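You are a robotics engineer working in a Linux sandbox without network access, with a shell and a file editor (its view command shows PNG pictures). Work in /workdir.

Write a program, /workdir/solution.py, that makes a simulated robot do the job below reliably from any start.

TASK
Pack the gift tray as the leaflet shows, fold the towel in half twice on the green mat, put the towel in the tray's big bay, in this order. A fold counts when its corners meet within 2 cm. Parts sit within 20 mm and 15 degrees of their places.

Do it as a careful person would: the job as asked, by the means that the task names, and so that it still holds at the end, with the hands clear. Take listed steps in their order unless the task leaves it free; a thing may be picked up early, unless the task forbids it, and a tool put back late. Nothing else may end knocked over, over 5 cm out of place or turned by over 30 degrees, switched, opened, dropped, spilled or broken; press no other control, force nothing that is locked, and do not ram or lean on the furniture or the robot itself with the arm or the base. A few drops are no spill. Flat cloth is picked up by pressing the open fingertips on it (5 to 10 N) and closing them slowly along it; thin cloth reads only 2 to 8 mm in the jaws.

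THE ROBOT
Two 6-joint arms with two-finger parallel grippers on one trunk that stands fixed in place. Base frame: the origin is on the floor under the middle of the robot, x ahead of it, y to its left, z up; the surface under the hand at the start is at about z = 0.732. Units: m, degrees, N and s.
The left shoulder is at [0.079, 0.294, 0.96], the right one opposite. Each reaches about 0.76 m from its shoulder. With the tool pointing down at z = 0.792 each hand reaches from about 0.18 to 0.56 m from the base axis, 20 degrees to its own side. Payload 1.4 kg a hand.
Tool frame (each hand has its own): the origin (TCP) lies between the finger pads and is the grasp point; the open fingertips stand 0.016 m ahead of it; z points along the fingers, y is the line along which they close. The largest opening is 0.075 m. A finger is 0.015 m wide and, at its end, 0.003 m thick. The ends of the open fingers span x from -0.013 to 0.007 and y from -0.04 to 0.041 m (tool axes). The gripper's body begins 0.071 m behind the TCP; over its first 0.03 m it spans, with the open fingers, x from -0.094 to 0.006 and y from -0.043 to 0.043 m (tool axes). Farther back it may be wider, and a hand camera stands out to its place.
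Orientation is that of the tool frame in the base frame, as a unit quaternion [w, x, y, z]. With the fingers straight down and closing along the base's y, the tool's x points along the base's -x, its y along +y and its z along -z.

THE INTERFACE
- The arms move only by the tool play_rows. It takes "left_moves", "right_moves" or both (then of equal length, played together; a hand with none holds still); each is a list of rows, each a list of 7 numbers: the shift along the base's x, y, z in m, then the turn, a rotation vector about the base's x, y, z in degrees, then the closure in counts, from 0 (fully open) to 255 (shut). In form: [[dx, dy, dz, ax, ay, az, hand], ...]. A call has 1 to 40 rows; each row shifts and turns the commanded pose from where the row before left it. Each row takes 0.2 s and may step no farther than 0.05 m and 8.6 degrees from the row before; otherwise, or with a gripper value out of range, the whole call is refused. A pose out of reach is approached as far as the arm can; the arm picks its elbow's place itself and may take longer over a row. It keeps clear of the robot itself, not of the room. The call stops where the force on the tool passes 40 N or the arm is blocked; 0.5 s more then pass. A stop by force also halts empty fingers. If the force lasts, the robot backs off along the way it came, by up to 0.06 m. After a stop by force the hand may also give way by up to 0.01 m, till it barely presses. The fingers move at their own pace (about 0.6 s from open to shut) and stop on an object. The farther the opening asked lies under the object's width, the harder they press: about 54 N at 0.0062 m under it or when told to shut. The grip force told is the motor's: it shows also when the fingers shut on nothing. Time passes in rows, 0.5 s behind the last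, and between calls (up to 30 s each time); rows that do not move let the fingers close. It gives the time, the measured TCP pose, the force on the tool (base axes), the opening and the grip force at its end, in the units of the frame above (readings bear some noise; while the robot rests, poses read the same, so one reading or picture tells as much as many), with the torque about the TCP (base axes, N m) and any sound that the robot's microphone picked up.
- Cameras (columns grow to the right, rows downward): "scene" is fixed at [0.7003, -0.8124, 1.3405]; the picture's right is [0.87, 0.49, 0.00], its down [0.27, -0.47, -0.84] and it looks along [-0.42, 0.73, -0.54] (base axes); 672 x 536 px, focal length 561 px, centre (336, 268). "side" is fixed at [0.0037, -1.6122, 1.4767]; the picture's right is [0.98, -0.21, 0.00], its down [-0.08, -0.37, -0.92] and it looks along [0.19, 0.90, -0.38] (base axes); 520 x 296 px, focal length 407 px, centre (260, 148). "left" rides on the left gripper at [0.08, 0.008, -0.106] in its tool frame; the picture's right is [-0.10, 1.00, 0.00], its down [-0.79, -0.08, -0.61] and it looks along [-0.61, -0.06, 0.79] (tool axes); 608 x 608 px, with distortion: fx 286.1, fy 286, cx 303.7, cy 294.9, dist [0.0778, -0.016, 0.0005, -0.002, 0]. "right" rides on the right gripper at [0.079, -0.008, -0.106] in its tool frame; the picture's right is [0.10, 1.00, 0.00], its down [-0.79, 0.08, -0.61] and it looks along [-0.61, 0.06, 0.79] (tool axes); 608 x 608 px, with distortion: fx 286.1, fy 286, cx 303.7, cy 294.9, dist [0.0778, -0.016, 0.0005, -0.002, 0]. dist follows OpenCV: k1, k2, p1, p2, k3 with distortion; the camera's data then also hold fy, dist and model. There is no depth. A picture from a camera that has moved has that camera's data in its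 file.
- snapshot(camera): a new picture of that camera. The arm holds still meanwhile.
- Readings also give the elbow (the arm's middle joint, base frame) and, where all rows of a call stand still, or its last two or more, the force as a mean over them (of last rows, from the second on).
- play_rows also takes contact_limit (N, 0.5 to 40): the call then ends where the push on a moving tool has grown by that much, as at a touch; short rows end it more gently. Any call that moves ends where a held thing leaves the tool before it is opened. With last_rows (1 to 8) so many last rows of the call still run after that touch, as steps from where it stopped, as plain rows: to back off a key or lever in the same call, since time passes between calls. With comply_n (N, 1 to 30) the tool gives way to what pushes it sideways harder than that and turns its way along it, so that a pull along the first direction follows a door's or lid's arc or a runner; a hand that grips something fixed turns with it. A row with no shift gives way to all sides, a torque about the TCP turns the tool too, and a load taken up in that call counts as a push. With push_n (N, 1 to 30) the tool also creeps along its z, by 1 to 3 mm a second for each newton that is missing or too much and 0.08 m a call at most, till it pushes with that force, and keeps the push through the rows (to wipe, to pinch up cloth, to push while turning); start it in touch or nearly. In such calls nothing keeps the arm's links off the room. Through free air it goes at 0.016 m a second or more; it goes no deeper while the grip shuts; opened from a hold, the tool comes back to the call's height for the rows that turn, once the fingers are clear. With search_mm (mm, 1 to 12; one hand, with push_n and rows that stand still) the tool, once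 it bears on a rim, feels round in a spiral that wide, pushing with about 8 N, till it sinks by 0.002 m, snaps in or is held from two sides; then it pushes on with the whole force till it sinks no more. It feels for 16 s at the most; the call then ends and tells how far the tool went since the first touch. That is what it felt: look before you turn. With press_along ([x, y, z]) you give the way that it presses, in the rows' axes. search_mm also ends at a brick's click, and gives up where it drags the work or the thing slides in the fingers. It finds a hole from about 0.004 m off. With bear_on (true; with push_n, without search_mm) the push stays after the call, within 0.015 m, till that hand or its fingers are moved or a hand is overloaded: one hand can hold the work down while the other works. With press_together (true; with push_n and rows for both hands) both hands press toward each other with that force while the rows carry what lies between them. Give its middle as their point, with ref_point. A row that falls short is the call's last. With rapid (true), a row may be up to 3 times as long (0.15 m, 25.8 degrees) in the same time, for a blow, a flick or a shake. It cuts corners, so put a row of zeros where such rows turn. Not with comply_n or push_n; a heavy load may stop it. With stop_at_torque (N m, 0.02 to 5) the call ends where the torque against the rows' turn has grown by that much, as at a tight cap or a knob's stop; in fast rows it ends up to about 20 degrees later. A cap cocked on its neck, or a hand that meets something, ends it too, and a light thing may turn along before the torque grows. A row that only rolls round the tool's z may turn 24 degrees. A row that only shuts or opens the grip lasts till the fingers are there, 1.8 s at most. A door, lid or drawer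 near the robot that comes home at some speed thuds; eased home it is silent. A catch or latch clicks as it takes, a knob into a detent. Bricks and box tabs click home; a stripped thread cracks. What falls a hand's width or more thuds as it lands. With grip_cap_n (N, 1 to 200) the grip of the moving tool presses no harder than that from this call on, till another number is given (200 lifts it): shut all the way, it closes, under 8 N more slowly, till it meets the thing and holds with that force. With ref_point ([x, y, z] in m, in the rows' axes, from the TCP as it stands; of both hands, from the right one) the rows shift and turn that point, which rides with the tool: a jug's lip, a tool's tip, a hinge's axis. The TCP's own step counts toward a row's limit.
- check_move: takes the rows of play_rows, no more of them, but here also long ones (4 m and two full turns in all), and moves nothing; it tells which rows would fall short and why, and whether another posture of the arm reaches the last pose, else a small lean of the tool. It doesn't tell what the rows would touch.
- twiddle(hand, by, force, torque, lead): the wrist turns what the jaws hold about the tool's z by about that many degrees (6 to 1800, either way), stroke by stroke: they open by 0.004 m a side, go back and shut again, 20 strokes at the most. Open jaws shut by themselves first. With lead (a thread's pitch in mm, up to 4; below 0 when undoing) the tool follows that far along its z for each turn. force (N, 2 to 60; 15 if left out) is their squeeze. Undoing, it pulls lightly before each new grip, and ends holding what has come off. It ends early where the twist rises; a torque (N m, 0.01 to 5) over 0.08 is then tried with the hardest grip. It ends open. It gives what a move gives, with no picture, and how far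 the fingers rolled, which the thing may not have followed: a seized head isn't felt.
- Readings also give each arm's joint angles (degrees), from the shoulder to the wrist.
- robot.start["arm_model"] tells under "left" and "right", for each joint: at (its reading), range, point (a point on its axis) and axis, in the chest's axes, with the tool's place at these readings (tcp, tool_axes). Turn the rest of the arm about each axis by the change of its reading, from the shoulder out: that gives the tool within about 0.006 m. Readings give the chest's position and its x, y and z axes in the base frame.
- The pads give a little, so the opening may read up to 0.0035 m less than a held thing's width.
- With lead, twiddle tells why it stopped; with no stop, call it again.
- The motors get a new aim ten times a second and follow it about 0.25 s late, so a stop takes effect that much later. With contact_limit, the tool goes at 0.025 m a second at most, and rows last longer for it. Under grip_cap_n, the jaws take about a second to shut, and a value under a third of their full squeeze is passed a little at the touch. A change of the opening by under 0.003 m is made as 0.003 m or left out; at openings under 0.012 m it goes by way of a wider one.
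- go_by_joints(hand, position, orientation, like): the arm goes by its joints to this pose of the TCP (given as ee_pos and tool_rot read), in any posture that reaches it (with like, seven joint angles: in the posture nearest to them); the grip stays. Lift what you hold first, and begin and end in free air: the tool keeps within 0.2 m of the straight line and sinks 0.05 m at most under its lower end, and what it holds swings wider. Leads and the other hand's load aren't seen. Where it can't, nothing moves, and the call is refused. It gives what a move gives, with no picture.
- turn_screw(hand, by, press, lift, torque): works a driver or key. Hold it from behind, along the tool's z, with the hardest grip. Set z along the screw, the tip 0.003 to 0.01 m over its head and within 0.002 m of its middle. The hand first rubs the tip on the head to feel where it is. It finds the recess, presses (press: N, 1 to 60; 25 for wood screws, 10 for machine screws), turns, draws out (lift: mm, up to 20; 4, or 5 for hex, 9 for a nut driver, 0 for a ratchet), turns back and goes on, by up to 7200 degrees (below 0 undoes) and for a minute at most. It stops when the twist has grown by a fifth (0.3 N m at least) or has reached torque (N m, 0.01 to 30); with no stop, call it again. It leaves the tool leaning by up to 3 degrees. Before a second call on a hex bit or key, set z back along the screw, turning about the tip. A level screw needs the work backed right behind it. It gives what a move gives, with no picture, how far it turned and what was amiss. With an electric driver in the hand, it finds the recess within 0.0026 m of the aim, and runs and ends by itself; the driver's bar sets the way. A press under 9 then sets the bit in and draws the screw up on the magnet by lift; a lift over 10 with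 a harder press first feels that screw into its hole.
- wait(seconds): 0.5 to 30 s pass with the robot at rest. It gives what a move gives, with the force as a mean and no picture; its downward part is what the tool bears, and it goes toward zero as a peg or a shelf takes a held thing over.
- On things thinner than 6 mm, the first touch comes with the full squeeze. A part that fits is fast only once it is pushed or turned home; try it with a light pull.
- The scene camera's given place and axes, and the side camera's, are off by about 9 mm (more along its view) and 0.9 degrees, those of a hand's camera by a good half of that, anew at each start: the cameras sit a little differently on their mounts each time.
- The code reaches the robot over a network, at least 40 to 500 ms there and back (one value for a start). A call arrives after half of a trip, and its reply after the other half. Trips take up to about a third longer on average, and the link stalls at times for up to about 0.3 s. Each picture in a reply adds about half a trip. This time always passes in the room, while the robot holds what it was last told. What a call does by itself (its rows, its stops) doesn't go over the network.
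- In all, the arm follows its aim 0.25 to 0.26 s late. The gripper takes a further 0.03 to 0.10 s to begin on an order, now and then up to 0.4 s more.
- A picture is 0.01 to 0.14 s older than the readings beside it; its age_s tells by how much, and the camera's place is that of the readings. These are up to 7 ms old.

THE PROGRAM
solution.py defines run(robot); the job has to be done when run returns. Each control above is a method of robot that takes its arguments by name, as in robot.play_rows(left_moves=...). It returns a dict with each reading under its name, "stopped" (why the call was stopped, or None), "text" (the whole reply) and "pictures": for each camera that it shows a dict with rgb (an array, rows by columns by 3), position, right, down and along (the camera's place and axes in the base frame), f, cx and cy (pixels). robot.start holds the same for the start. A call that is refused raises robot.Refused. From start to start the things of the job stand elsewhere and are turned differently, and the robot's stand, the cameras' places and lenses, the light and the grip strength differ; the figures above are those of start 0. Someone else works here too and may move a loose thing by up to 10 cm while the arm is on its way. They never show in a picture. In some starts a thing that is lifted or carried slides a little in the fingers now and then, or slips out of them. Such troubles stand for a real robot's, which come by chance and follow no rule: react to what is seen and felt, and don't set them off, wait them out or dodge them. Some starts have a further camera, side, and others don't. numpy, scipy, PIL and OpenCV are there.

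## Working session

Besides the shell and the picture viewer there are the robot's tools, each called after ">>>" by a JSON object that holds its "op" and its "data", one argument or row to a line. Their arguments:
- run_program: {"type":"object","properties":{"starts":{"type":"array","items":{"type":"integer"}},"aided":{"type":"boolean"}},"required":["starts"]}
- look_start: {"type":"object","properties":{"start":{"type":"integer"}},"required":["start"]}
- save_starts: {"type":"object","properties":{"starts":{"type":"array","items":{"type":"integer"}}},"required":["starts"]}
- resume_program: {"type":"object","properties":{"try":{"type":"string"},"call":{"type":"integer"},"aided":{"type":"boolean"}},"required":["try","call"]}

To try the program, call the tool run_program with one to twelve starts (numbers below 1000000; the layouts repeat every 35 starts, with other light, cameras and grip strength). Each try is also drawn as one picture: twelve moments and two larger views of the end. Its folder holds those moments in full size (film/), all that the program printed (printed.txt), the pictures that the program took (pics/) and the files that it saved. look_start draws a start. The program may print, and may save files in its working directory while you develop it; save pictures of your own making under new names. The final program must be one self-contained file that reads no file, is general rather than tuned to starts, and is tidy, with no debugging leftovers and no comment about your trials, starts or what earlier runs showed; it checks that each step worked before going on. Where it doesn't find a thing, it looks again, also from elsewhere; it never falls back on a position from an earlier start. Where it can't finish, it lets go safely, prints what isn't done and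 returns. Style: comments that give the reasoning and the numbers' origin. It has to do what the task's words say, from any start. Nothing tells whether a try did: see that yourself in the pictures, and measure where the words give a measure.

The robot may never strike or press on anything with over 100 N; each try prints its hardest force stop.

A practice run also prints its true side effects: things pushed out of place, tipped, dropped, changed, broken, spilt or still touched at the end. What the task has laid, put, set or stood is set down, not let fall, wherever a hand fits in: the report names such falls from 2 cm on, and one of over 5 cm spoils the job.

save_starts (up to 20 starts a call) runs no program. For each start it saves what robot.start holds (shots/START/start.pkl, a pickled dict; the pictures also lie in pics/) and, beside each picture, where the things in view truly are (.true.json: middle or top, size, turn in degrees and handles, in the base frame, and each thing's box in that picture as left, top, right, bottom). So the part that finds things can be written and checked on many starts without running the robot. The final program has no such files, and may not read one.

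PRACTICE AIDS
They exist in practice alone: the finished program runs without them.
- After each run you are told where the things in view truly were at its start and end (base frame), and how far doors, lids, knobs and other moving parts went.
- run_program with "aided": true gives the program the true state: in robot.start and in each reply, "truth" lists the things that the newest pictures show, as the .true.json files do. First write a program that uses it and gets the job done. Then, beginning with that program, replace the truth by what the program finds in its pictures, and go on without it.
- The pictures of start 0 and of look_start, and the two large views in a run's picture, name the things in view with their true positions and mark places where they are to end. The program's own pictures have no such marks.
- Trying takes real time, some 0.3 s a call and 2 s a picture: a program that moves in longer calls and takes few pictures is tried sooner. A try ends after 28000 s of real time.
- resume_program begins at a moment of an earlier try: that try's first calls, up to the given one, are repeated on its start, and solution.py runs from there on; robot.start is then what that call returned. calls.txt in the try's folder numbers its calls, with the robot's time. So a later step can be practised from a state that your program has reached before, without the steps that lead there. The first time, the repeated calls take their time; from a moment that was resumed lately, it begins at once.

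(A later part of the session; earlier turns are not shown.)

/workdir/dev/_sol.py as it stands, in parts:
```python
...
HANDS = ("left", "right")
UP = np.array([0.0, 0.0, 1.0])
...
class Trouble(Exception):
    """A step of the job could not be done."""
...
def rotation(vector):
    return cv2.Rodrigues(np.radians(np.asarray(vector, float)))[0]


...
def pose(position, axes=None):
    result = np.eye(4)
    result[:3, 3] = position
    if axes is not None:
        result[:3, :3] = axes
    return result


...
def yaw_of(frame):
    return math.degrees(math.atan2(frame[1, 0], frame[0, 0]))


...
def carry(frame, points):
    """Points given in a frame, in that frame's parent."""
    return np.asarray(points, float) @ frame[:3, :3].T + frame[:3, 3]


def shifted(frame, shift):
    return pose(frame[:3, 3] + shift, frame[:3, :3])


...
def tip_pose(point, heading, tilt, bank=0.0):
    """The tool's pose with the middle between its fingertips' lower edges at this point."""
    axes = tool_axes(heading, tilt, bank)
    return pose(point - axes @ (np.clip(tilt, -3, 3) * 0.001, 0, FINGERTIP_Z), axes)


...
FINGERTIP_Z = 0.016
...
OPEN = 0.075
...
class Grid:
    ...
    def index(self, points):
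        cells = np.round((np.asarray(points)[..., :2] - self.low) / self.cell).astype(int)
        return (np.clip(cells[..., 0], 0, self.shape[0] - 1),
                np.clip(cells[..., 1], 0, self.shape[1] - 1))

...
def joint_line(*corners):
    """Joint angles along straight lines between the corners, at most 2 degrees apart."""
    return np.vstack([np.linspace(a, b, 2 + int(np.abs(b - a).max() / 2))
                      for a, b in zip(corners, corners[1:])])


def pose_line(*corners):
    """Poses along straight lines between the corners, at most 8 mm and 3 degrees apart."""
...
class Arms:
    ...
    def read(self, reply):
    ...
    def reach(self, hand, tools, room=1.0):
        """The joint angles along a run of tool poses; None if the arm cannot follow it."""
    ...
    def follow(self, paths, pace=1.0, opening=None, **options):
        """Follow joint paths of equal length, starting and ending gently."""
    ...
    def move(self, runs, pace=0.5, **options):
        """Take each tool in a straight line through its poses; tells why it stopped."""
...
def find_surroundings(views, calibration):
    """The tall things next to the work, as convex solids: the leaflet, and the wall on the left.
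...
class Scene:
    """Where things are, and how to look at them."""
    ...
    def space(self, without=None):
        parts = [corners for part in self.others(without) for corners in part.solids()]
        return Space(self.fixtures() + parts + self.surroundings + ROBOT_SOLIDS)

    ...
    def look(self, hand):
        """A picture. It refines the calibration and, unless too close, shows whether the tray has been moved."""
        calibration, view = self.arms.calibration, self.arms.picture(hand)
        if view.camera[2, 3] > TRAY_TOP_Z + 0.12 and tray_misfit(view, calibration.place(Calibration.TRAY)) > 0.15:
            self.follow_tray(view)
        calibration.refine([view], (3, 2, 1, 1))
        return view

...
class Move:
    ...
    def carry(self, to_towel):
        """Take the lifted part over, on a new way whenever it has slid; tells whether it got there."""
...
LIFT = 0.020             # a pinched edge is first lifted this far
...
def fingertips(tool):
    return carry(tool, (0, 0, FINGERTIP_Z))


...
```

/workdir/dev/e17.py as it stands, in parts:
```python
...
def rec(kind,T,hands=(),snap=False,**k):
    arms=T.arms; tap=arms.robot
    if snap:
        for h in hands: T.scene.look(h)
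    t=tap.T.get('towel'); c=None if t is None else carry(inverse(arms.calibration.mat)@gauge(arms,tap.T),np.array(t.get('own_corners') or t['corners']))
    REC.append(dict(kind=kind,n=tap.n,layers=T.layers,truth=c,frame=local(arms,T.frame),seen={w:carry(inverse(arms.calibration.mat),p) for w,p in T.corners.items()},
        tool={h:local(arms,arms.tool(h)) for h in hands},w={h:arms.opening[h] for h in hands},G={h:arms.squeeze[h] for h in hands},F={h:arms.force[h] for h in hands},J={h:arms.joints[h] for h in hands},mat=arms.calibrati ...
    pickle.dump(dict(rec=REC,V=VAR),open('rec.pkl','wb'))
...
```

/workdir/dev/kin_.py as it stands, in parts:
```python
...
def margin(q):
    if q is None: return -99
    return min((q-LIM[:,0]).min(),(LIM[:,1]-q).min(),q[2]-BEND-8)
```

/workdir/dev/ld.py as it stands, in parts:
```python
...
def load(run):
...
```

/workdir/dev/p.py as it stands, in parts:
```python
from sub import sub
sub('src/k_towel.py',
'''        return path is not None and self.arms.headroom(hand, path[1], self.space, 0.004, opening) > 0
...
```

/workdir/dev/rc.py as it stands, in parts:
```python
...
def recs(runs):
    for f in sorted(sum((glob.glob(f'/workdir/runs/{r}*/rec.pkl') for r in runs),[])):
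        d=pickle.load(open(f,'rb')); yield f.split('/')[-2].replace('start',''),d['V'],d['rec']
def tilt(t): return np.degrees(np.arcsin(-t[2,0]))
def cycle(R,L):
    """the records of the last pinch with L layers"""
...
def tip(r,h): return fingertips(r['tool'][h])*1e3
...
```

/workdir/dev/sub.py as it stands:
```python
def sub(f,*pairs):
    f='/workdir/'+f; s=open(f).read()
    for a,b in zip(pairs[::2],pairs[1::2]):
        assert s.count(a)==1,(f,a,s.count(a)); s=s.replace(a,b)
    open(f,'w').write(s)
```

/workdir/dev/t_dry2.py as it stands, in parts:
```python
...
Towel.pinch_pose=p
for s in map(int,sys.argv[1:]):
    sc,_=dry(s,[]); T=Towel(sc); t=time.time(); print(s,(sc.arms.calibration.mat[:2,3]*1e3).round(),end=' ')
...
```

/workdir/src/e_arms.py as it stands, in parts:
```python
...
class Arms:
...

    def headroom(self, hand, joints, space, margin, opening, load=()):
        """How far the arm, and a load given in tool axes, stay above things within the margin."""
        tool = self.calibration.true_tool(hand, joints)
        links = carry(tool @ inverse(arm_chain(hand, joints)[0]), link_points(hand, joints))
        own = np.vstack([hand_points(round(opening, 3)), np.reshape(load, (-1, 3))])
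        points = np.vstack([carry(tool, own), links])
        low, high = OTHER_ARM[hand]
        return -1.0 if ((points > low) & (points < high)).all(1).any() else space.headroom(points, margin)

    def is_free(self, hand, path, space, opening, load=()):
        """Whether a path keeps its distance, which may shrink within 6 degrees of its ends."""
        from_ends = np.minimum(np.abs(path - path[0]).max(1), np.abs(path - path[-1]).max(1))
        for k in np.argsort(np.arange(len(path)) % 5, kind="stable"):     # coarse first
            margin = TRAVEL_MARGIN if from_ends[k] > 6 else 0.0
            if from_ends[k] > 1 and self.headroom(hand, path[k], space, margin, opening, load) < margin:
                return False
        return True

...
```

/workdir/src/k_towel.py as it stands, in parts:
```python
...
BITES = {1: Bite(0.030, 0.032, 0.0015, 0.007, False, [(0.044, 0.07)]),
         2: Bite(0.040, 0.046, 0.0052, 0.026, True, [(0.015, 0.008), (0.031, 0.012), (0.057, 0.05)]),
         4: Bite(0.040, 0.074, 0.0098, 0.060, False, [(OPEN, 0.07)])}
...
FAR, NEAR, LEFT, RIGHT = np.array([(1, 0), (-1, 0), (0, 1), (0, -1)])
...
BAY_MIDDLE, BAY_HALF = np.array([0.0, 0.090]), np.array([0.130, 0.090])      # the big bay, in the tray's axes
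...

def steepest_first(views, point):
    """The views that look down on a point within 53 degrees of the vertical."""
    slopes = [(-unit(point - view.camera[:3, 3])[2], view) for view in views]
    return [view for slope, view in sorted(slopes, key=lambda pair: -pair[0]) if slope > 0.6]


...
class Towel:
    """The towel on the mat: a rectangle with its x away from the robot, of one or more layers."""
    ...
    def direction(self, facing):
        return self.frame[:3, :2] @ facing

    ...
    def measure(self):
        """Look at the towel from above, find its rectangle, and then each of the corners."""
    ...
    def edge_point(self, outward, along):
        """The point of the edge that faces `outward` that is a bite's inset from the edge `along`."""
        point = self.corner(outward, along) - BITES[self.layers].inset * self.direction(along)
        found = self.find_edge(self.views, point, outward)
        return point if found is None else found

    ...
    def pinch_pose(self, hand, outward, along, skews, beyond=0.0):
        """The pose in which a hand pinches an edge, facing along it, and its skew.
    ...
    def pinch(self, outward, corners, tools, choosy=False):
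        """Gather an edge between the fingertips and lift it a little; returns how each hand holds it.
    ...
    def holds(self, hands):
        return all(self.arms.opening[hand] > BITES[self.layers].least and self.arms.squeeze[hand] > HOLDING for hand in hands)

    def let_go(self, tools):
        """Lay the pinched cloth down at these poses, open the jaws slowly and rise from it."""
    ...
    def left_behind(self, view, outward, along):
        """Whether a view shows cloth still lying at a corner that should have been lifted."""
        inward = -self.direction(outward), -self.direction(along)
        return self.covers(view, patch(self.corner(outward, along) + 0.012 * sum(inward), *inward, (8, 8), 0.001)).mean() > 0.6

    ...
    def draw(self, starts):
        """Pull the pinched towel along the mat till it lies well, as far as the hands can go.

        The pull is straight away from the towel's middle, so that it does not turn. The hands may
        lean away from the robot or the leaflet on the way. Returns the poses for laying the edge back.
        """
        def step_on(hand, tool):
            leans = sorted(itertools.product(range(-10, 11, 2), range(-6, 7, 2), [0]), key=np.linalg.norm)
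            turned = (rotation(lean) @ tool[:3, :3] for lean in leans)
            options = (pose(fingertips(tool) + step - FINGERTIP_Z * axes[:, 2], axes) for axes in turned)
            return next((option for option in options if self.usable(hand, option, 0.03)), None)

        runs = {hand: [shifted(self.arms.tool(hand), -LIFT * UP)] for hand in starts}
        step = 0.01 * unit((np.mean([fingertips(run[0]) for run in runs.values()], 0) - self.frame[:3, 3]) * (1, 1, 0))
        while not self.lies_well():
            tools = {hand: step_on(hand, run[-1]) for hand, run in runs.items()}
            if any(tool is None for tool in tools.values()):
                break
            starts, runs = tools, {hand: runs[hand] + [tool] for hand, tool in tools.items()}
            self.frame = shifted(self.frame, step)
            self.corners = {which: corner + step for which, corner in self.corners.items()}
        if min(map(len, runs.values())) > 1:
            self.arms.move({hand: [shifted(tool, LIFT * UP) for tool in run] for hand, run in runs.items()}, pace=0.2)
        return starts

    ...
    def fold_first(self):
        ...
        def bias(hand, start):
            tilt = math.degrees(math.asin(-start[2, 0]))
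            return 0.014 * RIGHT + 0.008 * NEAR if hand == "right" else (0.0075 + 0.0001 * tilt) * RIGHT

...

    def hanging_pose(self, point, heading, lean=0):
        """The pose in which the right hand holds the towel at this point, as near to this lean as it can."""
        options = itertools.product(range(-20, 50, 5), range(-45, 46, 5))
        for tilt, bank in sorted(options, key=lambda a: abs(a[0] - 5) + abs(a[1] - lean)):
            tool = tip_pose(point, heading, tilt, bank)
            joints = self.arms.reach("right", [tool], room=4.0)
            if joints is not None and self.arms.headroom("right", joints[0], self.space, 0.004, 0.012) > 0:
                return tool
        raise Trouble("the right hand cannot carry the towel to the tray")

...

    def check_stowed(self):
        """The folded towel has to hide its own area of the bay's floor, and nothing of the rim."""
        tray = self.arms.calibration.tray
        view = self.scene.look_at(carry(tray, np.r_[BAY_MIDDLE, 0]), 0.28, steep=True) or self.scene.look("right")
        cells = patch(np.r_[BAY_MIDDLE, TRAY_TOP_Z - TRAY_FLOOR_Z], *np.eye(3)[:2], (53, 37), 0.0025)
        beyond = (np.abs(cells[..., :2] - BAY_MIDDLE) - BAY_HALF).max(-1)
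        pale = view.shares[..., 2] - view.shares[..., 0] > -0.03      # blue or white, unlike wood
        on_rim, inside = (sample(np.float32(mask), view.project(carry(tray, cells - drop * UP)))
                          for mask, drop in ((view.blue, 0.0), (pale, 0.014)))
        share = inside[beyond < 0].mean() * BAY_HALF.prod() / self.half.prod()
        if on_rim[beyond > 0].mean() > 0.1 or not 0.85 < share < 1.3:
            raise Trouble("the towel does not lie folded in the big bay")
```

```bash
cd /workdir/dev; python3 - <<'E'
from sub import sub
sub('src/e_arms.py',
'''    def headroom(self, hand, joints, space, margin, opening, load=()):
        """How far the arm, and a load given in tool axes, stay above things within the margin."""''',
'''    def headroom(self, hand, joints, space, margin, opening, load=(), mind_other_arm=True):
        """How far the arm, and a load given in tool axes, stay above things within the margin."""''',
'''        return -1.0 if ((points > low) & (points < high)).all(1).any() else space.headroom(points, margin)
''','''        if mind_other_arm and ((points > low) & (points < high)).all(1).any():
            return -1.0
        return space.headroom(points, margin)
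''',
'''        """Whether a path keeps its distance, which may shrink within 6 degrees of its ends."""
        from_ends = np.minimum(np.abs(path - path[0]).max(1), np.abs(path - path[-1]).max(1))
''','''        """Whether a path keeps its distance, which may shrink within 6 degrees of its ends.

        It may begin in the room kept for the other arm, since the robot itself keeps the two apart.
        """
        from_start = np.abs(path - path[0]).max(1)
        from_ends = np.minimum(from_start, np.abs(path - path[-1]).max(1))
''',
'''self.headroom(hand, path[k], space, margin, opening, load) < margin''','''self.headroom(hand, path[k], space, margin, opening, load, from_start[k] > 8) < margin''')
E
python3 t_33.py | grep -v "^\[-1\|^{" | cut -c1-150; python3 rc.py 3 040 041 042 | cut -c1-170; sed -n 30,50p t_plan.py; cat allplan.sh
```

```text
[57, 66, 36, 77, 90, 35] -1.0 True
[57.4, 66.2, 34.6, 78.2, 90, 35] -1.0 True
[np.float64(56.8), np.float64(65.8), np.float64(34.9), np.float64(77.6), np.float64(89.7), np.float64(35.1)] -1.0 True
040_175 o 75 tries 3 stop 0 bite -88 cy 11 w 9.4 flap -97 du1 -4 du2 -3 du3 1 dv1 -0 dv2 -4 dv3 -7 u1 142 u2 151 u3 153 v1 -123 v2 -131 v3 -121 z3 14 S0 200 S 200
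040_176 o 75 tries 3 stop 1 bite 59 cy 25 w 10.6 flap 58 du1 -5 du2 -5 du3 -7 dv1 -4 dv2 -3 dv3 -4 u1 1 u2 9 u3 -14 v1 -2 v2 8 v3 -7 z3 21 S0 25 S 27
040_177 o 75 tries 3 stop 0 bite 65 cy 29 w 10.1 flap 102 du1 -172 du2 -168 du3 -162 dv1 -137 dv2 -150 dv3 -141 u1 -165 u2 -158 u3 -158 v1 -138 v2 -145 v3 -137 z3 16 S0 1
040_178 o 75 tries 3 stop 0 bite 55 cy 18 w 11.2 flap 59 du1 0 du2 -5 du3 -3 dv1 8 dv2 6 dv3 7 u1 17 u2 8 u3 4 v1 8 v2 7 v3 20 z3 27 S0 17 S 20
040_180 o 75 tries 3 stop 0 bite 61 cy 13 w 12.5 flap 61 du1 3 du2 -4 du3 -6 dv1 -1 dv2 -3 dv3 -3 u1 10 u2 10 u3 3 v1 0 v2 6 v3 -1 z3 23 S0 17 S 12
040_182 o 75 tries 3 stop 1 bite 67 cy 25 w 11.1 flap 68 du1 -1 du2 -1 du3 -1 dv1 -2 dv2 -3 dv3 -6 u1 2 u2 6 u3 -15 v1 -12 v2 -3 v3 -23 z3 21 S0 27 S 29
040_187 o 75 tries 3 stop 0 bite 50 cy 31 w 11.5 flap 52 du1 -2 du2 -6 du3 -7 dv1 2 dv2 3 dv3 5 u1 7 u2 15 u3 8 v1 6 v2 13 v3 10 z3 21 S0 23 S 20
040_193 o 29 tries 3 stop 1 bite 47 cy 5 w 9.4 flap 57 du1 0 du2 1 du3 1 dv1 9 dv2 10 dv3 11 u1 2 u2 12 u3 -9 v1 4 v2 9 v3 5 z3 23 S0 22 S 21
040_194 o 75 tries 3 stop 0 bite 50 cy 31 w 9.5 flap 55 du1 -2 du2 -3 du3 -5 dv1 7 dv2 11 dv3 6 u1 4 u2 13 u3 -10 v1 4 v2 12 v3 -3 z3 24 S0 23 S 27
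041_0 o 75 tries 2 stop 1 bite 69 cy 8 w 9.6 flap -58 du1 125 du2 101 du3 114 dv1 12 dv2 2 dv3 3 u1 122 u2 96 u3 115 v1 21 v2 2 v3 16 z3 26 S0 14 S 124
041_11 o 26 tries 2 stop 1 bite 51 cy 3 w 11.2 flap 46 du1 20 du2 18 du3 26 dv1 -2 dv2 5 dv3 8 u1 21 u2 20 u3 13 v1 2 v2 6 v3 25 z3 22 S0 22 S 28
041_18 o 75 tries 1 stop 0 bite 61 cy 17 w 10.0 flap 54 du1 4 du2 2 du3 1 dv1 3 dv2 2 dv3 0 u1 10 u2 7 u3 8 v1 -1 v2 9 v3 11 z3 23 S0 15 S 14
041_21 o 75 tries 1 stop 0 bite 62 cy 17 w 11.2 flap 63 du1 3 du2 -1 du3 -5 dv1 1 dv2 9 dv3 7 u1 10 u2 5 u3 0 v1 0 v2 12 v3 19 z3 23 S0 13 S 21
041_29 o 75 tries 1 stop 0 bite 64 cy 15 w 10.3 flap 50 du1 2 du2 5 du3 0 dv1 1 dv2 5 dv3 1 u1 10 u2 7 u3 6 v1 -1 v2 3 v3 4 z3 24 S0 8 S 10
041_31 o 75 tries 1 stop 1 bite 63 cy 15 w 11.1 flap 62 du1 5 du2 0 du3 -3 dv1 3 dv2 4 dv3 -0 u1 9 u2 6 u3 0 v1 0 v2 5 v3 3 z3 26 S0 6 S 9
041_50 o 75 tries 1 stop 0 bite 65 cy 15 w 10.8 flap 64 du1 6 du2 5 du3 0 dv1 8 dv2 9 dv3 7 u1 10 u2 5 u3 1 v1 7 v2 12 v3 12 z3 26 S0 7 S 13
041_52 o 75 tries 1 stop 0 bite 65 cy 14 w 10.9 flap 60 du1 7 du2 5 du3 2 dv1 7 dv2 9 dv3 10 u1 11 u2 5 u3 4 v1 7 v2 8 v3 25 z3 26 S0 16 S 25
042_0 o 75 tries 1 stop 0 bite 64 cy 13 w 10.9 flap 57 du1 5 du2 0 du3 -2 dv1 -1 dv2 -5 dv3 -15 u1 11 u2 5 u3 -2 v1 -5 v2 -15 v3 -15 z3 25 S0 11 S 16
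042_1 o 75 tries 1 stop 0 bite 63 cy 17 w 11.1 flap 62 du1 5 du2 -2 du3 -9 dv1 7 dv2 3 dv3 -7 u1 11 u2 4 u3 -5 v1 11 v2 5 v3 -1 z3 26 S0 7 S 20
042_11 o 75 tries 1 stop 0 bite 65 cy 18 w 12.1 flap 57 du1 11 du2 4 du3 -4 dv1 14 dv2 5 dv3 -0 u1 13 u2 8 u3 -3 v1 13 v2 12 v3 -3 z3 22 S0 10 S 23
042_2 o 75 tries 1 stop 0 bite 64 cy 18 w 10.6 flap 61 du1 6 du2 3 du3 -4 dv1 4 dv2 5 dv3 2 u1 12 u2 7 u3 1 v1 -1 v2 -3 v3 -5 z3 23 S0 9 S 12
042_3 o 75 tries 1 stop 0 bite 63 cy 19 w 11.2 flap 61 du1 2 du2 3 du3 -3 dv1 4 dv2 2 dv3 -2 u1 10 u2 2 u3 0 v1 2 v2 -4 v3 -4 z3 23 S0 10 S 12
042_34 o 75 tries 1 stop 0 bite 63 cy 16 w 11.6 flap 60 du1 8 du2 0 du3 -5 dv1 4 dv2 -6 dv3 -13 u1 9 u2 4 u3 -8 v1 3 v2 -6 v3 -19 z3 21 S0 9 S 28
042_8 o 75 tries 1 stop 0 bite 61 cy 19 w 10.8 flap 57 du1 8 du2 4 du3 -2 dv1 7 dv2 4 dv3 -3 u1 12 u2 7 u3 -1 v1 4 v2 1 v3 -9 z3 24 S0 6 S 18
  N 24 o 71.0±13.1(-0.1) tries 1.8±0.9(-0.3) stop 0.2±0.4(0.3) bite 54.5±30.3(0.0) cy 17.2±7.0(-0.5) w 10.8±0.8(0.0) flap 48.9±39.8(-0.5) du1 1.4±43.8(1.0) du2 -2.0±40.3(
            if pl is None: 
                t1=time.time(); w=Planner(sc,p).tug()
                if w is None: txt+=' NONE!!! '+why(sc,p); break
                txt+=' TUG %s %s %s z%s %.0fs'%(w[0],carry(inverse(p.pose)@w[1],(0,0,.016)).round(3),w[2].round(3),w[1][:3,2].round(2),time.time()-t1); p.pose=shifted(p.pose,w[2]); continue
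            txt+=' '+desc(p,pl); p.pose=pl.goal
            if sc.in_tray(pl.goal):
                if np.linalg.norm(pl.goal[:3,3]-home[:3,3])>.001: txt+=' LEEWAY'+str(((pl.goal[:3,3]-home[:3,3])*1e3).round())+str(round(yaw_of(pl.goal)))
                break
            txt+=' ->(%.2f,%.2f,%d)'%(*pl.goal[:2,3],yaw_of(pl.goal))
        p.pose=home; L.append(txt)
        if p.name=='brush': p.pose=shifted(p.pose,(0,.007,0))
    print(s,'%.0fs'%(time.time()-t),'\n   '.join(L),flush=True)
(python3 t_plan.py $(seq 0 17) > /tmp/a.txt &  python3 t_plan.py $(seq 18 34) > /tmp/b.txt; wait); cat /tmp/a.txt /tmp/b.txt | awk '/^[0-9]/{s=$1} /NONE|LEEWAY|SKEW|h-*90 pin.18|c1[7-9]\.|c[2-9][0-9]\./{print s, $0}'
```

```bash
cd /workdir/dev; cat > t_s5.py <<'E'
from rc import *
for n,V,R in recs(sys.argv[1:]):
    c=cycle(R,4)
    if not c or c['tries']>1: continue
    h='right'; ini,pin,lan,fin=(c[k]['truth']*1e3 for k in('measured','pinched','landed','after'))
    P,S,A=(tip(c[k],h) for k in('pressed','shut','landed')); T=c['landed']['tool'][h]
    f=lambda a:' '.join('%3.0f'%x for x in a)
    print(n.ljust(8),'ptilt %3.0f'%tilt(c['pressed']['tool'][h]),'ltilt %2.0f'%tilt(T),'lbank %3.0f'%np.degrees(np.arcsin(T[2,1])),'inset %2.0f'%(P[0]-ini[0,0]),'cx %2.0f'%(S[0]-P[0]),'| v ini',f(ini[1:,0]-ini[0,0]),'pin',f(pin[1:,0]-pin[0,0]),'lan',f(lan[1:,1]-lan[0,1]),'fin',f(fin[1:,1]-fin[0,1]),'| tip-c0 v: %3.0f %3.0f'%(A[1]-lan[0,1],A[1]-fin[0,1]),'| u ini',f(ini[0,1]-ini[1:,1]),'lan',f(lan[1:,0]-lan[0,0]),'fin',f(fin[1:,0]-fin[0,0]),'zlan',f(lan[:,2]),V or '')
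E
python3 t_s5.py 041 042
```

```text
041_18   ptilt   8 ltilt  5 lbank  10 inset 42 cx  4 | v ini  -4   7  11 pin  -2   4   8 lan  -2   6   7 fin  -1   9  11 | tip-c0 v:  33  42 | u ini   6   5   7 lan   4  -8 -11 fin  10   7   8 zlan  31  45  59  66 
041_21   ptilt   8 ltilt  0 lbank  10 inset 42 cx  3 | v ini  -1   3  12 pin   6   4  15 lan   7   7  26 fin   0  12  19 | tip-c0 v:  37  40 | u ini   7   6   5 lan   6   0  -8 fin  10   5   0 zlan  31  29  49  84 
041_29   ptilt   8 ltilt  5 lbank  10 inset 41 cx  3 | v ini  -2  -2   3 pin   5   2   3 lan   9   3   7 fin  -1   3   4 | tip-c0 v:  38  46 | u ini   8   2   6 lan   5  -2  -7 fin  10   7   6 zlan  31  30  55  84 
041_31   ptilt   8 ltilt  5 lbank  10 inset 41 cx  2 | v ini  -3   1   3 pin   2   1   6 lan   4   7  12 fin   0   5   3 | tip-c0 v:  37  36 | u ini   4   6   3 lan   9   8 -14 fin   9   6   0 zlan  28  27  55  95 
041_50   ptilt   8 ltilt  5 lbank  10 inset 43 cx  5 | v ini  -1   3   5 pin  -5   0   4 lan  -4   6  14 fin   7  12  12 | tip-c0 v:  38  44 | u ini   4   0   1 lan  -8   1 -18 fin  10   5   1 zlan  35  37  52  98 
041_52   ptilt   8 ltilt  5 lbank  10 inset 43 cx  4 | v ini   0  -1  15 pin -10 -13  12 lan -12 -13   9 fin   7   8  25 | tip-c0 v:  22  43 | u ini   4   0   2 lan  -3  -8 -19 fin  11   5   4 zlan  30  36  46  92 
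042_0    ptilt -16 ltilt  5 lbank  10 inset 25 cx  1 | v ini  -4 -10   0 pin  -2  -7   5 lan  -3 -15 -24 fin  -5 -15 -15 | tip-c0 v:  18  26 | u ini   6   5   0 lan   5   7  -9 fin  11   5  -2 zlan  23  27  36  79 
042_1    ptilt  -0 ltilt  5 lbank  10 inset 41 cx  3 | v ini   4   2   6 pin   5   4  15 lan   4   0   2 fin  11   5  -1 | tip-c0 v:  35  42 | u ini   6   6   4 lan   1   1 -11 fin  11   4  -5 zlan  30  36  49  85 
042_11   ptilt  -0 ltilt  5 lbank   9 inset 36 cx  3 | v ini  -1   7  -3 pin  -2   7  -6 lan  -3   6  -7 fin  13  12  -3 | tip-c0 v:  28  46 | u ini   2   4   1 lan   3   3   9 fin  13   8  -3 zlan  26  32  40  54 
042_2    ptilt   8 ltilt  5 lbank  10 inset 35 cx  5 | v ini  -5  -8  -7 pin  -3  -5  -2 lan   6  -2  -4 fin  -1  -3  -5 | tip-c0 v:  31  35 | u ini   6   4   5 lan   7   8  -8 fin  12   7   1 zlan  27  25  49  87 
042_3    ptilt   8 ltilt  5 lbank  10 inset 38 cx  5 | v ini  -2  -6  -2 pin -10 -19  -9 lan -10 -17 -11 fin   2  -4  -4 | tip-c0 v:  16  37 | u ini   8  -1   3 lan  -4 -11  -9 fin  10   2   0 zlan  42  40  60  72 
042_34   ptilt  -8 ltilt  5 lbank  10 inset 31 cx  7 | v ini  -1   0  -6 pin   0   0  -8 lan   0  -1 -16 fin   3  -6 -19 | tip-c0 v:  23  31 | u ini   1   4  -3 lan   9  10   9 fin   9   4  -8 zlan  22  33  42  59 
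042_8    ptilt  -4 ltilt  5 lbank  10 inset 30 cx  9 | v ini  -3  -3  -6 pin  -7  -7  -9 lan  -9  -9 -26 fin   4   1  -9 | tip-c0 v:  16  36 | u ini   4   3   1 lan   7   9  -5 fin  12   7  -1 zlan  20  30  44  84 
```

```bash
cd /workdir/dev; cat t_p.py; for s in 34 11 2; do grep -n "snap" ../runs/042_start$s/out.txt | tail -9 | cut -d: -f2 | tr '\n' ';'; echo; done
```

```text
from rc import *
d=pickle.load(open('/workdir/runs/%s/log.pkl'%sys.argv[1],'rb')); byn={e['n']:e for e in d['log']}
sheet([cv2.resize(byn[int(n)]['pic']['rgb'],(600,600)) for n in sys.argv[2:]],3)
#373 snap left idx 100 (2.8);#381 snap left idx 101 (1.8);#384 snap right idx 102 (1.7);#386 snap right idx 103 (1.5);#395 snap right idx 104 (3.4);#397 snap right idx 105 (2.9);#403 snap right idx 106 (3.7);#407 snap right idx 107 (1.9);#409 snap scene idx 108 (1.4);
#367 snap left idx 99 (3.7);#375 snap left idx 100 (1.8);#377 snap left idx 101 (1.7);#380 snap right idx 102 (2.1);#389 snap right idx 103 (4.1);#391 snap right idx 104 (4.0);#397 snap right idx 105 (3.9);#402 snap right idx 106 (1.8);#404 snap scene idx 107 (1.4);
#354 snap left idx 94 (2.1);#362 snap left idx 95 (1.5);#364 snap left idx 96 (1.3);#367 snap right idx 97 (1.4);#376 snap right idx 98 (2.4);#378 snap right idx 99 (2.1);#384 snap right idx 100 (3.1);#388 snap right idx 101 (1.7);#390 snap scene idx 102 (1.9);
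```

```bash
cd /workdir/dev; cat > t_dr.py <<'E'
from rc import *
import sol
for run in sys.argv[1:]:
    arms,V,d,G=load(run)
    sc=Scene(arms); views=[v for v in V[:17] if v.hand]; sc.surroundings=find_surroundings(views,arms.calibration); sp=sc.space()
    L=d['T'].get('leaflet'); lf=sc.surroundings[0]
    print(run,'leaflet est',(lf.mean(0)*1e3).round(),'true',L and (carry(G,L['centre'])*1e3).round(),L and L['yaw'], 'front',(lf[np.argsort(lf[:,0])[:2]]*1e3).round().tolist())
    R=pickle.load(open(f'/workdir/runs/{run}/rec.pkl','rb'))['rec']; c=cycle(R,1)
    for h in HANDS:
        t=shifted(c['pinched']['mat']@c['pinched']['tool'][h],-LIFT*UP)
        for dx in (0,.01,.03,.05):
            o=[]
            for lean in (0,6,12):
                ax=rotation((0,-lean,0))@t[:3,:3]; T=pose(fingertips(t)+(dx,0,0)-FINGERTIP_Z*ax[:,2],ax)
                path=arms.reach(h,[shifted(T,z*UP) for z in (0,.008,.05)],room=3)
                o.append(None if path is None else [round(1e3*arms.headroom(h,j,sp,m,w)) for j,m,w in ((path[1],.004,.03),(path[2],.01,OPEN),(path[2],.004,.044))])
            print('  ',h,(fingertips(t)*1e3).round(),dx,o)
E
python3 t_dr.py 042_start0 042_start34 042_start11
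```

```text
042_start0 leaflet est [ 674. -159.  867.] true [ 659. -159.  863.] -82.0 front [[523.0, 45.0, 730.0], [581.0, -395.0, 730.0]]
   left [460.  94. 724.] 0 [[-8, 37, 38], [-6, 37, 37], [-7, 32, 34]]
   left [460.  94. 724.] 0.01 [[-13, 15, 29], [-5, 37, 37], [-7, 32, 34]]
   left [460.  94. 724.] 0.03 [[-62, -34, -20], [-5, 23, 37], [-7, 32, 34]]
   left [460.  94. 724.] 0.05 [None, [-56, -28, -14], [-3, -6, 38]]
   right [ 470. -226.  725.] 0 [[-2, 38, 40], [-4, 38, 38], [-6, 34, 36]]
   right [ 470. -226.  725.] 0.01 [[-2, 40, 40], [-4, 38, 38], [-6, 34, 36]]
   right [ 470. -226.  725.] 0.03 [[-30, -2, 12], [1, 38, 38], [-1, 34, 36]]
   right [ 470. -226.  725.] 0.05 [[-77, -50, -35], [-23, 4, 19], [-1, 19, 40]]
042_start34 leaflet est [ 654. -320.  867.] true [ 642. -316.  863.] -87.0 front [[525.0, -101.0, 730.0], [537.0, -545.0, 730.0]]
   left [462. 151. 731.] 0 [[-1, 43, 45], [1, 44, 44], [0, 39, 41]]
   left [462. 151. 731.] 0.01 [[3, 43, 45], [2, 44, 44], [0, 39, 41]]
   left [462. 151. 731.] 0.03 [[3, 45, 46], [2, 44, 44], [0, 39, 41]]
   left [462. 151. 731.] 0.05 [[6, 45, 47], [6, 44, 48], [4, 39, 45]]
   right [ 476. -175.  731.] 0 [[3, 30, 45], [1, 43, 43], [-1, 39, 41]]
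   right [ 476. -175.  731.] 0.01 [[3, 6, 45], [1, 25, 43], [-1, 29, 41]]
   right [ 476. -175.  731.] 0.03 [[-25, -50, 17], [-8, -23, 30], [4, -19, 33]]
   right [ 476. -175.  731.] 0.05 [None, [-56, -71, -18], [-41, -67, -15]]
042_start11 leaflet est [ 644. -146.  867.] true [ 628. -141.  863.] -97.0 front [[498.0, -354.0, 730.0], [545.0, 88.0, 730.0]]
   left [456. 198. 733.] 0 [[2, 45, 47], [3, 46, 46], [2, 41, 43]]
   left [456. 198. 733.] 0.01 [[5, 45, 47], [4, 46, 46], [2, 41, 43]]
   left [456. 198. 733.] 0.03 [[5, 47, 48], [4, 46, 46], [2, 41, 43]]
   left [456. 198. 733.] 0.05 [[8, 47, 49], [8, 46, 50], [6, 41, 47]]
   right [ 473. -117.  733.] 0 [[-1, 26, 41], [3, 46, 46], [2, 41, 43]]
   right [ 473. -117.  733.] 0.01 [[-25, 2, 17], [3, 25, 46], [2, 29, 43]]
   right [ 473. -117.  733.] 0.03 [[-76, -46, -34], [-20, -23, 22], [6, -19, 32]]
   right [ 473. -117.  733.] 0.05 [None, [-68, -71, -26], [-42, -67, -16]]
```

```bash
cd /workdir/dev; python3 - <<'E'
p='/workdir/src/k_towel.py'; s=open(p).read()
a=s.index('    def hanging_pose('); b=s.index('    def check_stowed(')
new='''    def hanging_pose(self, point, heading, pinched, lean=0):
        """The pose in which the right hand holds the towel at this point, as near to this lean as it can.

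        The hand keeps the tilt it pinched with, less 3 degrees: any other would shear the layers.
        """
        options = itertools.product(range(-40, 45, 4), range(-45, 46, 5))
        for change, bank in sorted(options, key=lambda a: 2 * abs(a[0]) + abs(a[1] - lean)):
            tool = tip_pose(point, heading, tilt_of(pinched) - 3 + change, bank)
            joints = self.arms.reach("right", [tool], room=4.0)
            if joints is not None and self.arms.headroom("right", joints[0], self.space, 0.004, 0.012) > 0:
                return tool
        raise Trouble("the right hand cannot carry the towel to the tray")

    def try_to_lift(self, tool):
        """Pinch the end with the four corners and peel it up; tells whether the towel hangs from the hand."""
        arms, spot = self.arms, self.edge_point(RIGHT, NEAR) + self.direction(0.09 * LEFT)
        peeled, hanging = (self.hanging_pose(spot + height * UP, yaw_of(self.frame), tool) for height in (0.075, 0.205))
        if self.pinch(RIGHT, {"right": NEAR}, {"right": tool}) is None:
            return False
        arms.move({"right": [peeled]}, pace=0.4)
        if self.left_behind(self.scene.look("right"), RIGHT, NEAR) or not self.holds(["right"]):
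            self.let_go({"right": tool})
            return False
        arms.move({"right": [hanging]}, pace=0.5)
        return True

    def stow(self):
        """Lay the hanging towel along the big bay, its crease first, so that the corners stay together."""
        arms, tray, bite = self.arms, self.arms.calibration.tray, BITES[self.layers]
        for _ in range(4):
            pinched, _ = self.pinch_pose("right", RIGHT, NEAR, [0])
            if self.try_to_lift(pinched):
                break
            self.measure()
        else:
            raise Trouble("the folded towel could not be held")
        # The towel hangs with its middle under the jaws, and ends with its middle in that of the bay.
        x, y = self.half[1] - bite.flap - 0.003, BAY_MIDDLE[1] - self.half[0] + bite.inset
        way = [(x - 0.125, BAY_MIDDLE[1], 0.2, 0), (x - 0.125, BAY_MIDDLE[1], 0.145, 0), (x, y, 0.028, 12)]
        over, touching, laid = (self.hanging_pose(carry(tray, point), yaw_of(tray) + 90, pinched, lean)
                                for *point, lean in way)
        arms.follow({"right": joint_line(arms.joints["right"], arms.reach("right", [over])[0])}, pace=0.5)
        arms.move({"right": pose_line(over, touching, laid)[1:]}, pace=0.3)
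        self.let_go({"right": laid})
        self.check_stowed()

'''
open(p,'w').write(s[:a]+new+s[b:])
from sub import sub
sub('src/k_towel.py',
'''def steepest_first(''','''def tilt_of(tool):
    return math.degrees(math.asin(-tool[2, 0]))


def steepest_first(''',
'''            tilt = math.degrees(math.asin(-start[2, 0]))
            return 0.014 * RIGHT + 0.008 * NEAR if hand == "right" else (0.0075 + 0.0001 * tilt) * RIGHT''',
'''            return 0.014 * RIGHT + 0.008 * NEAR if hand == "right" else (0.0075 + 0.0001 * tilt_of(start)) * RIGHT''',
'''        runs = {hand: [shifted(self.arms.tool(hand), -LIFT * UP)] for hand in starts}
''','''        runs = {hand: [shifted(start, (fingertips(self.arms.tool(hand)) - fingertips(start)) * (1, 1, 0))]
                for hand, start in starts.items()}
''')
sub('dev/t_dry2.py',"for s in map(int","""_h=Towel.hanging_pose
def hp(T,*a):
    r=_h(T,*a); print('h(t%.0f b%.0f J%d)'%(tilt_of(r),np.degrees(np.arcsin(r[2,1])),T.arms.reach('right',[r])[0][2]),end=' '); return r
Towel.hanging_pose=hp
for s in map(int""")
E
for s in "0 8 34 11 3 33 1 2 12" "18 7 26 5 21 19 23"; do python3 t_dry2.py $s > /tmp/d_${s// /_}.txt 2>&1 & done; wait; cat /tmp/d_0_8* /tmp/d_18* | sed 's/Pr.*stow/stow/' | cut -c1-260
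```

```text
0 [345. -65.] stow t0 [ 40.  33. 119.  21.  81.  37.] h(t-3 b0 J91) h(t-3 b0 J71) h(t-3 b0 J125) h(t-3 b0 J135) h(t-3 b10 J107) ok 66 1s
8 [345. -65.] stow t-8 [ 38.  34. 119.  27.  76.  35.] h(t-11 b0 J92) h(t-11 b0 J73) h(t-11 b0 J127) h(t-11 b0 J138) h(t-11 b10 J109) ok 66 1s
34 [345. -15.] stow t4 [ 40.  32. 120.  18.  83.  36.] h(t1 b0 J92) h(t1 b0 J71) h(t1 b0 J125) h(t1 b0 J136) h(t1 b10 J108) ok 66 1s
11 [345.  35.] stow t0 [ 41.  32. 122.  20.  81.  38.] h(t-3 b0 J94) h(t-3 b0 J75) h(t-3 b0 J124) h(t-3 b0 J135) h(t-3 b10 J108) ok 66 1s
3 [345. 135.] stow t8 [ 45.  35. 114.  18.  87.  41.] h(t5 b0 J81) h(t5 b0 J58) h(t5 b0 J118) h(t5 b0 J128) h(t5 b10 J104) ok 66 1s
33 [345. 135.] stow t8 [ 44.  37. 112.  19.  87.  40.] h(t5 b0 J78) h(t5 b0 J54) h(t5 b0 J118) h(t5 b0 J128) h(t5 b10 J104) ok 66 1s
1 [395. -65.] stow t0 [ 39.  33. 120.  21.  81.  36.] h(t-3 b0 J92) h(t-3 b0 J72) h(t-3 b0 J116) h(t-3 b0 J126) h(t-3 b10 J91) ok 65 1s
2 [395. -15.] stow t4 [ 41.  33. 120.  18.  84.  37.] h(t1 b0 J91) h(t1 b0 J70) h(t1 b0 J116) h(t1 b0 J126) h(t1 b10 J92) ok 65 1s
12 [395. 135.] stow t8 [ 45.  37. 111.  19.  87.  41.] h(t5 b0 J77) h(t5 b0 J52) h(t5 b0 J109) h(t5 b0 J119) h(t5 b10 J88) ok 65 1s
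18 [445. -65.] stow t8 [ 39.  36. 114.  18.  86.  35.] h(t5 b0 J83) h(t5 b0 J61) h(t5 b0 J102) h(t5 b0 J112) h(t5 b10 J68) ok 65 1s
7 [445. -15.] stow t8 [ 40.  38. 110.  20.  86.  36.] h(t5 b0 J78) h(t5 b0 J54) h(t5 b0 J104) h(t5 b0 J114) h(t5 b10 J72) ok 65 1s
26 [445.  35.] stow t8 [ 40.  40. 106.  22.  86.  36.] h(t5 b0 J73) h(t5 b5 J56) h(t5 b0 J104) h(t5 b0 J114) h(t5 b10 J73) ok 65 1s
5 [445.  85.] stow t8 [ 39.  41. 103.  23.  86.  35.] h(t5 b0 J69) h(t5 b5 J51) h(t5 b0 J102) h(t5 b0 J112) h(t5 b10 J72) ok 65 1s
21 [495. -15.] stow t8 [39. 46. 93. 28. 86. 35.] h(t5 b0 J53) h(t5 b10 J41) h(t5 b0 J91) h(t5 b0 J101) h(t5 b10 J43) ok 65 1s
19 [495.  35.] stow t8 [39. 49. 89. 30. 86. 36.] h(t5 b0 J44) h(t5 b15 J43) h(t5 b0 J91) h(t5 b0 J101) h(t5 b10 J45) ok 65 1s
23 [495.  85.] stow t8 [40. 51. 84. 32. 86. 36.] h(t5 b5 J46) h(t5 b20 J45) h(t5 b0 J89) h(t5 b0 J99) h(t5 b10 J44) ok 65 1s
```

```bash
cd /workdir; ls; wc -l src/*.py; cat dev/build.py; cat dev/allplan.sh; tail -3 /tmp/mem.txt
```

```text
data
dev
mont.py
pics
runs
shots
solution.py
src
src_020
src_024
src_031
src_034
src_040
start0
tools_list.py
   216 src/a_geom.py
   414 src/b_calib.py
   147 src/c_parts.py
    76 src/d_space.py
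   239 src/e_arms.py
   115 src/f_survey.py
   220 src/g_sight.py
   256 src/h_scene.py
   219 src/i_plan.py
   220 src/j_pack.py
   446 src/k_towel.py
    44 src/l_job.py
  2612 total
import glob,sys
def source(upto='z'):
    return ''.join(open(f).read() for f in sorted(glob.glob('/workdir/src/[a-z]_*.py')) if f.split('/')[-1][0]<=upto)
def load(upto='z'):
    import types; m=types.ModuleType('sol'); sys.modules['sol']=m; open('/workdir/dev/_sol.py','w').write(source(upto)); exec(compile(source(upto),'/workdir/dev/_sol.py','exec'),m.__dict__); return m
if __name__=='__main__':
    s=source()
    for f in sys.argv[1:]: s+='\n'+open('/workdir/dev/'+f).read()
    open('/workdir/solution.py','w').write(s)
(python3 t_plan.py $(seq 0 17) > /tmp/a.txt &  python3 t_plan.py $(seq 18 34) > /tmp/b.txt; wait); cat /tmp/a.txt /tmp/b.txt | awk '/^[0-9]/{s=$1} /NONE|LEEWAY|SKEW|h-*90 pin.18|c1[7-9]\.|c[2-9][0-9]\./{print s, $0}'
06:45:20
Mem:            3984         386        3291          13         551        3597
23336 python3.13 16052 process_api  4184 sh  3884 ps  3616 bash  3412 tr  2536 sed  1084 memfd:sealed-91     0 kthreadd 
```

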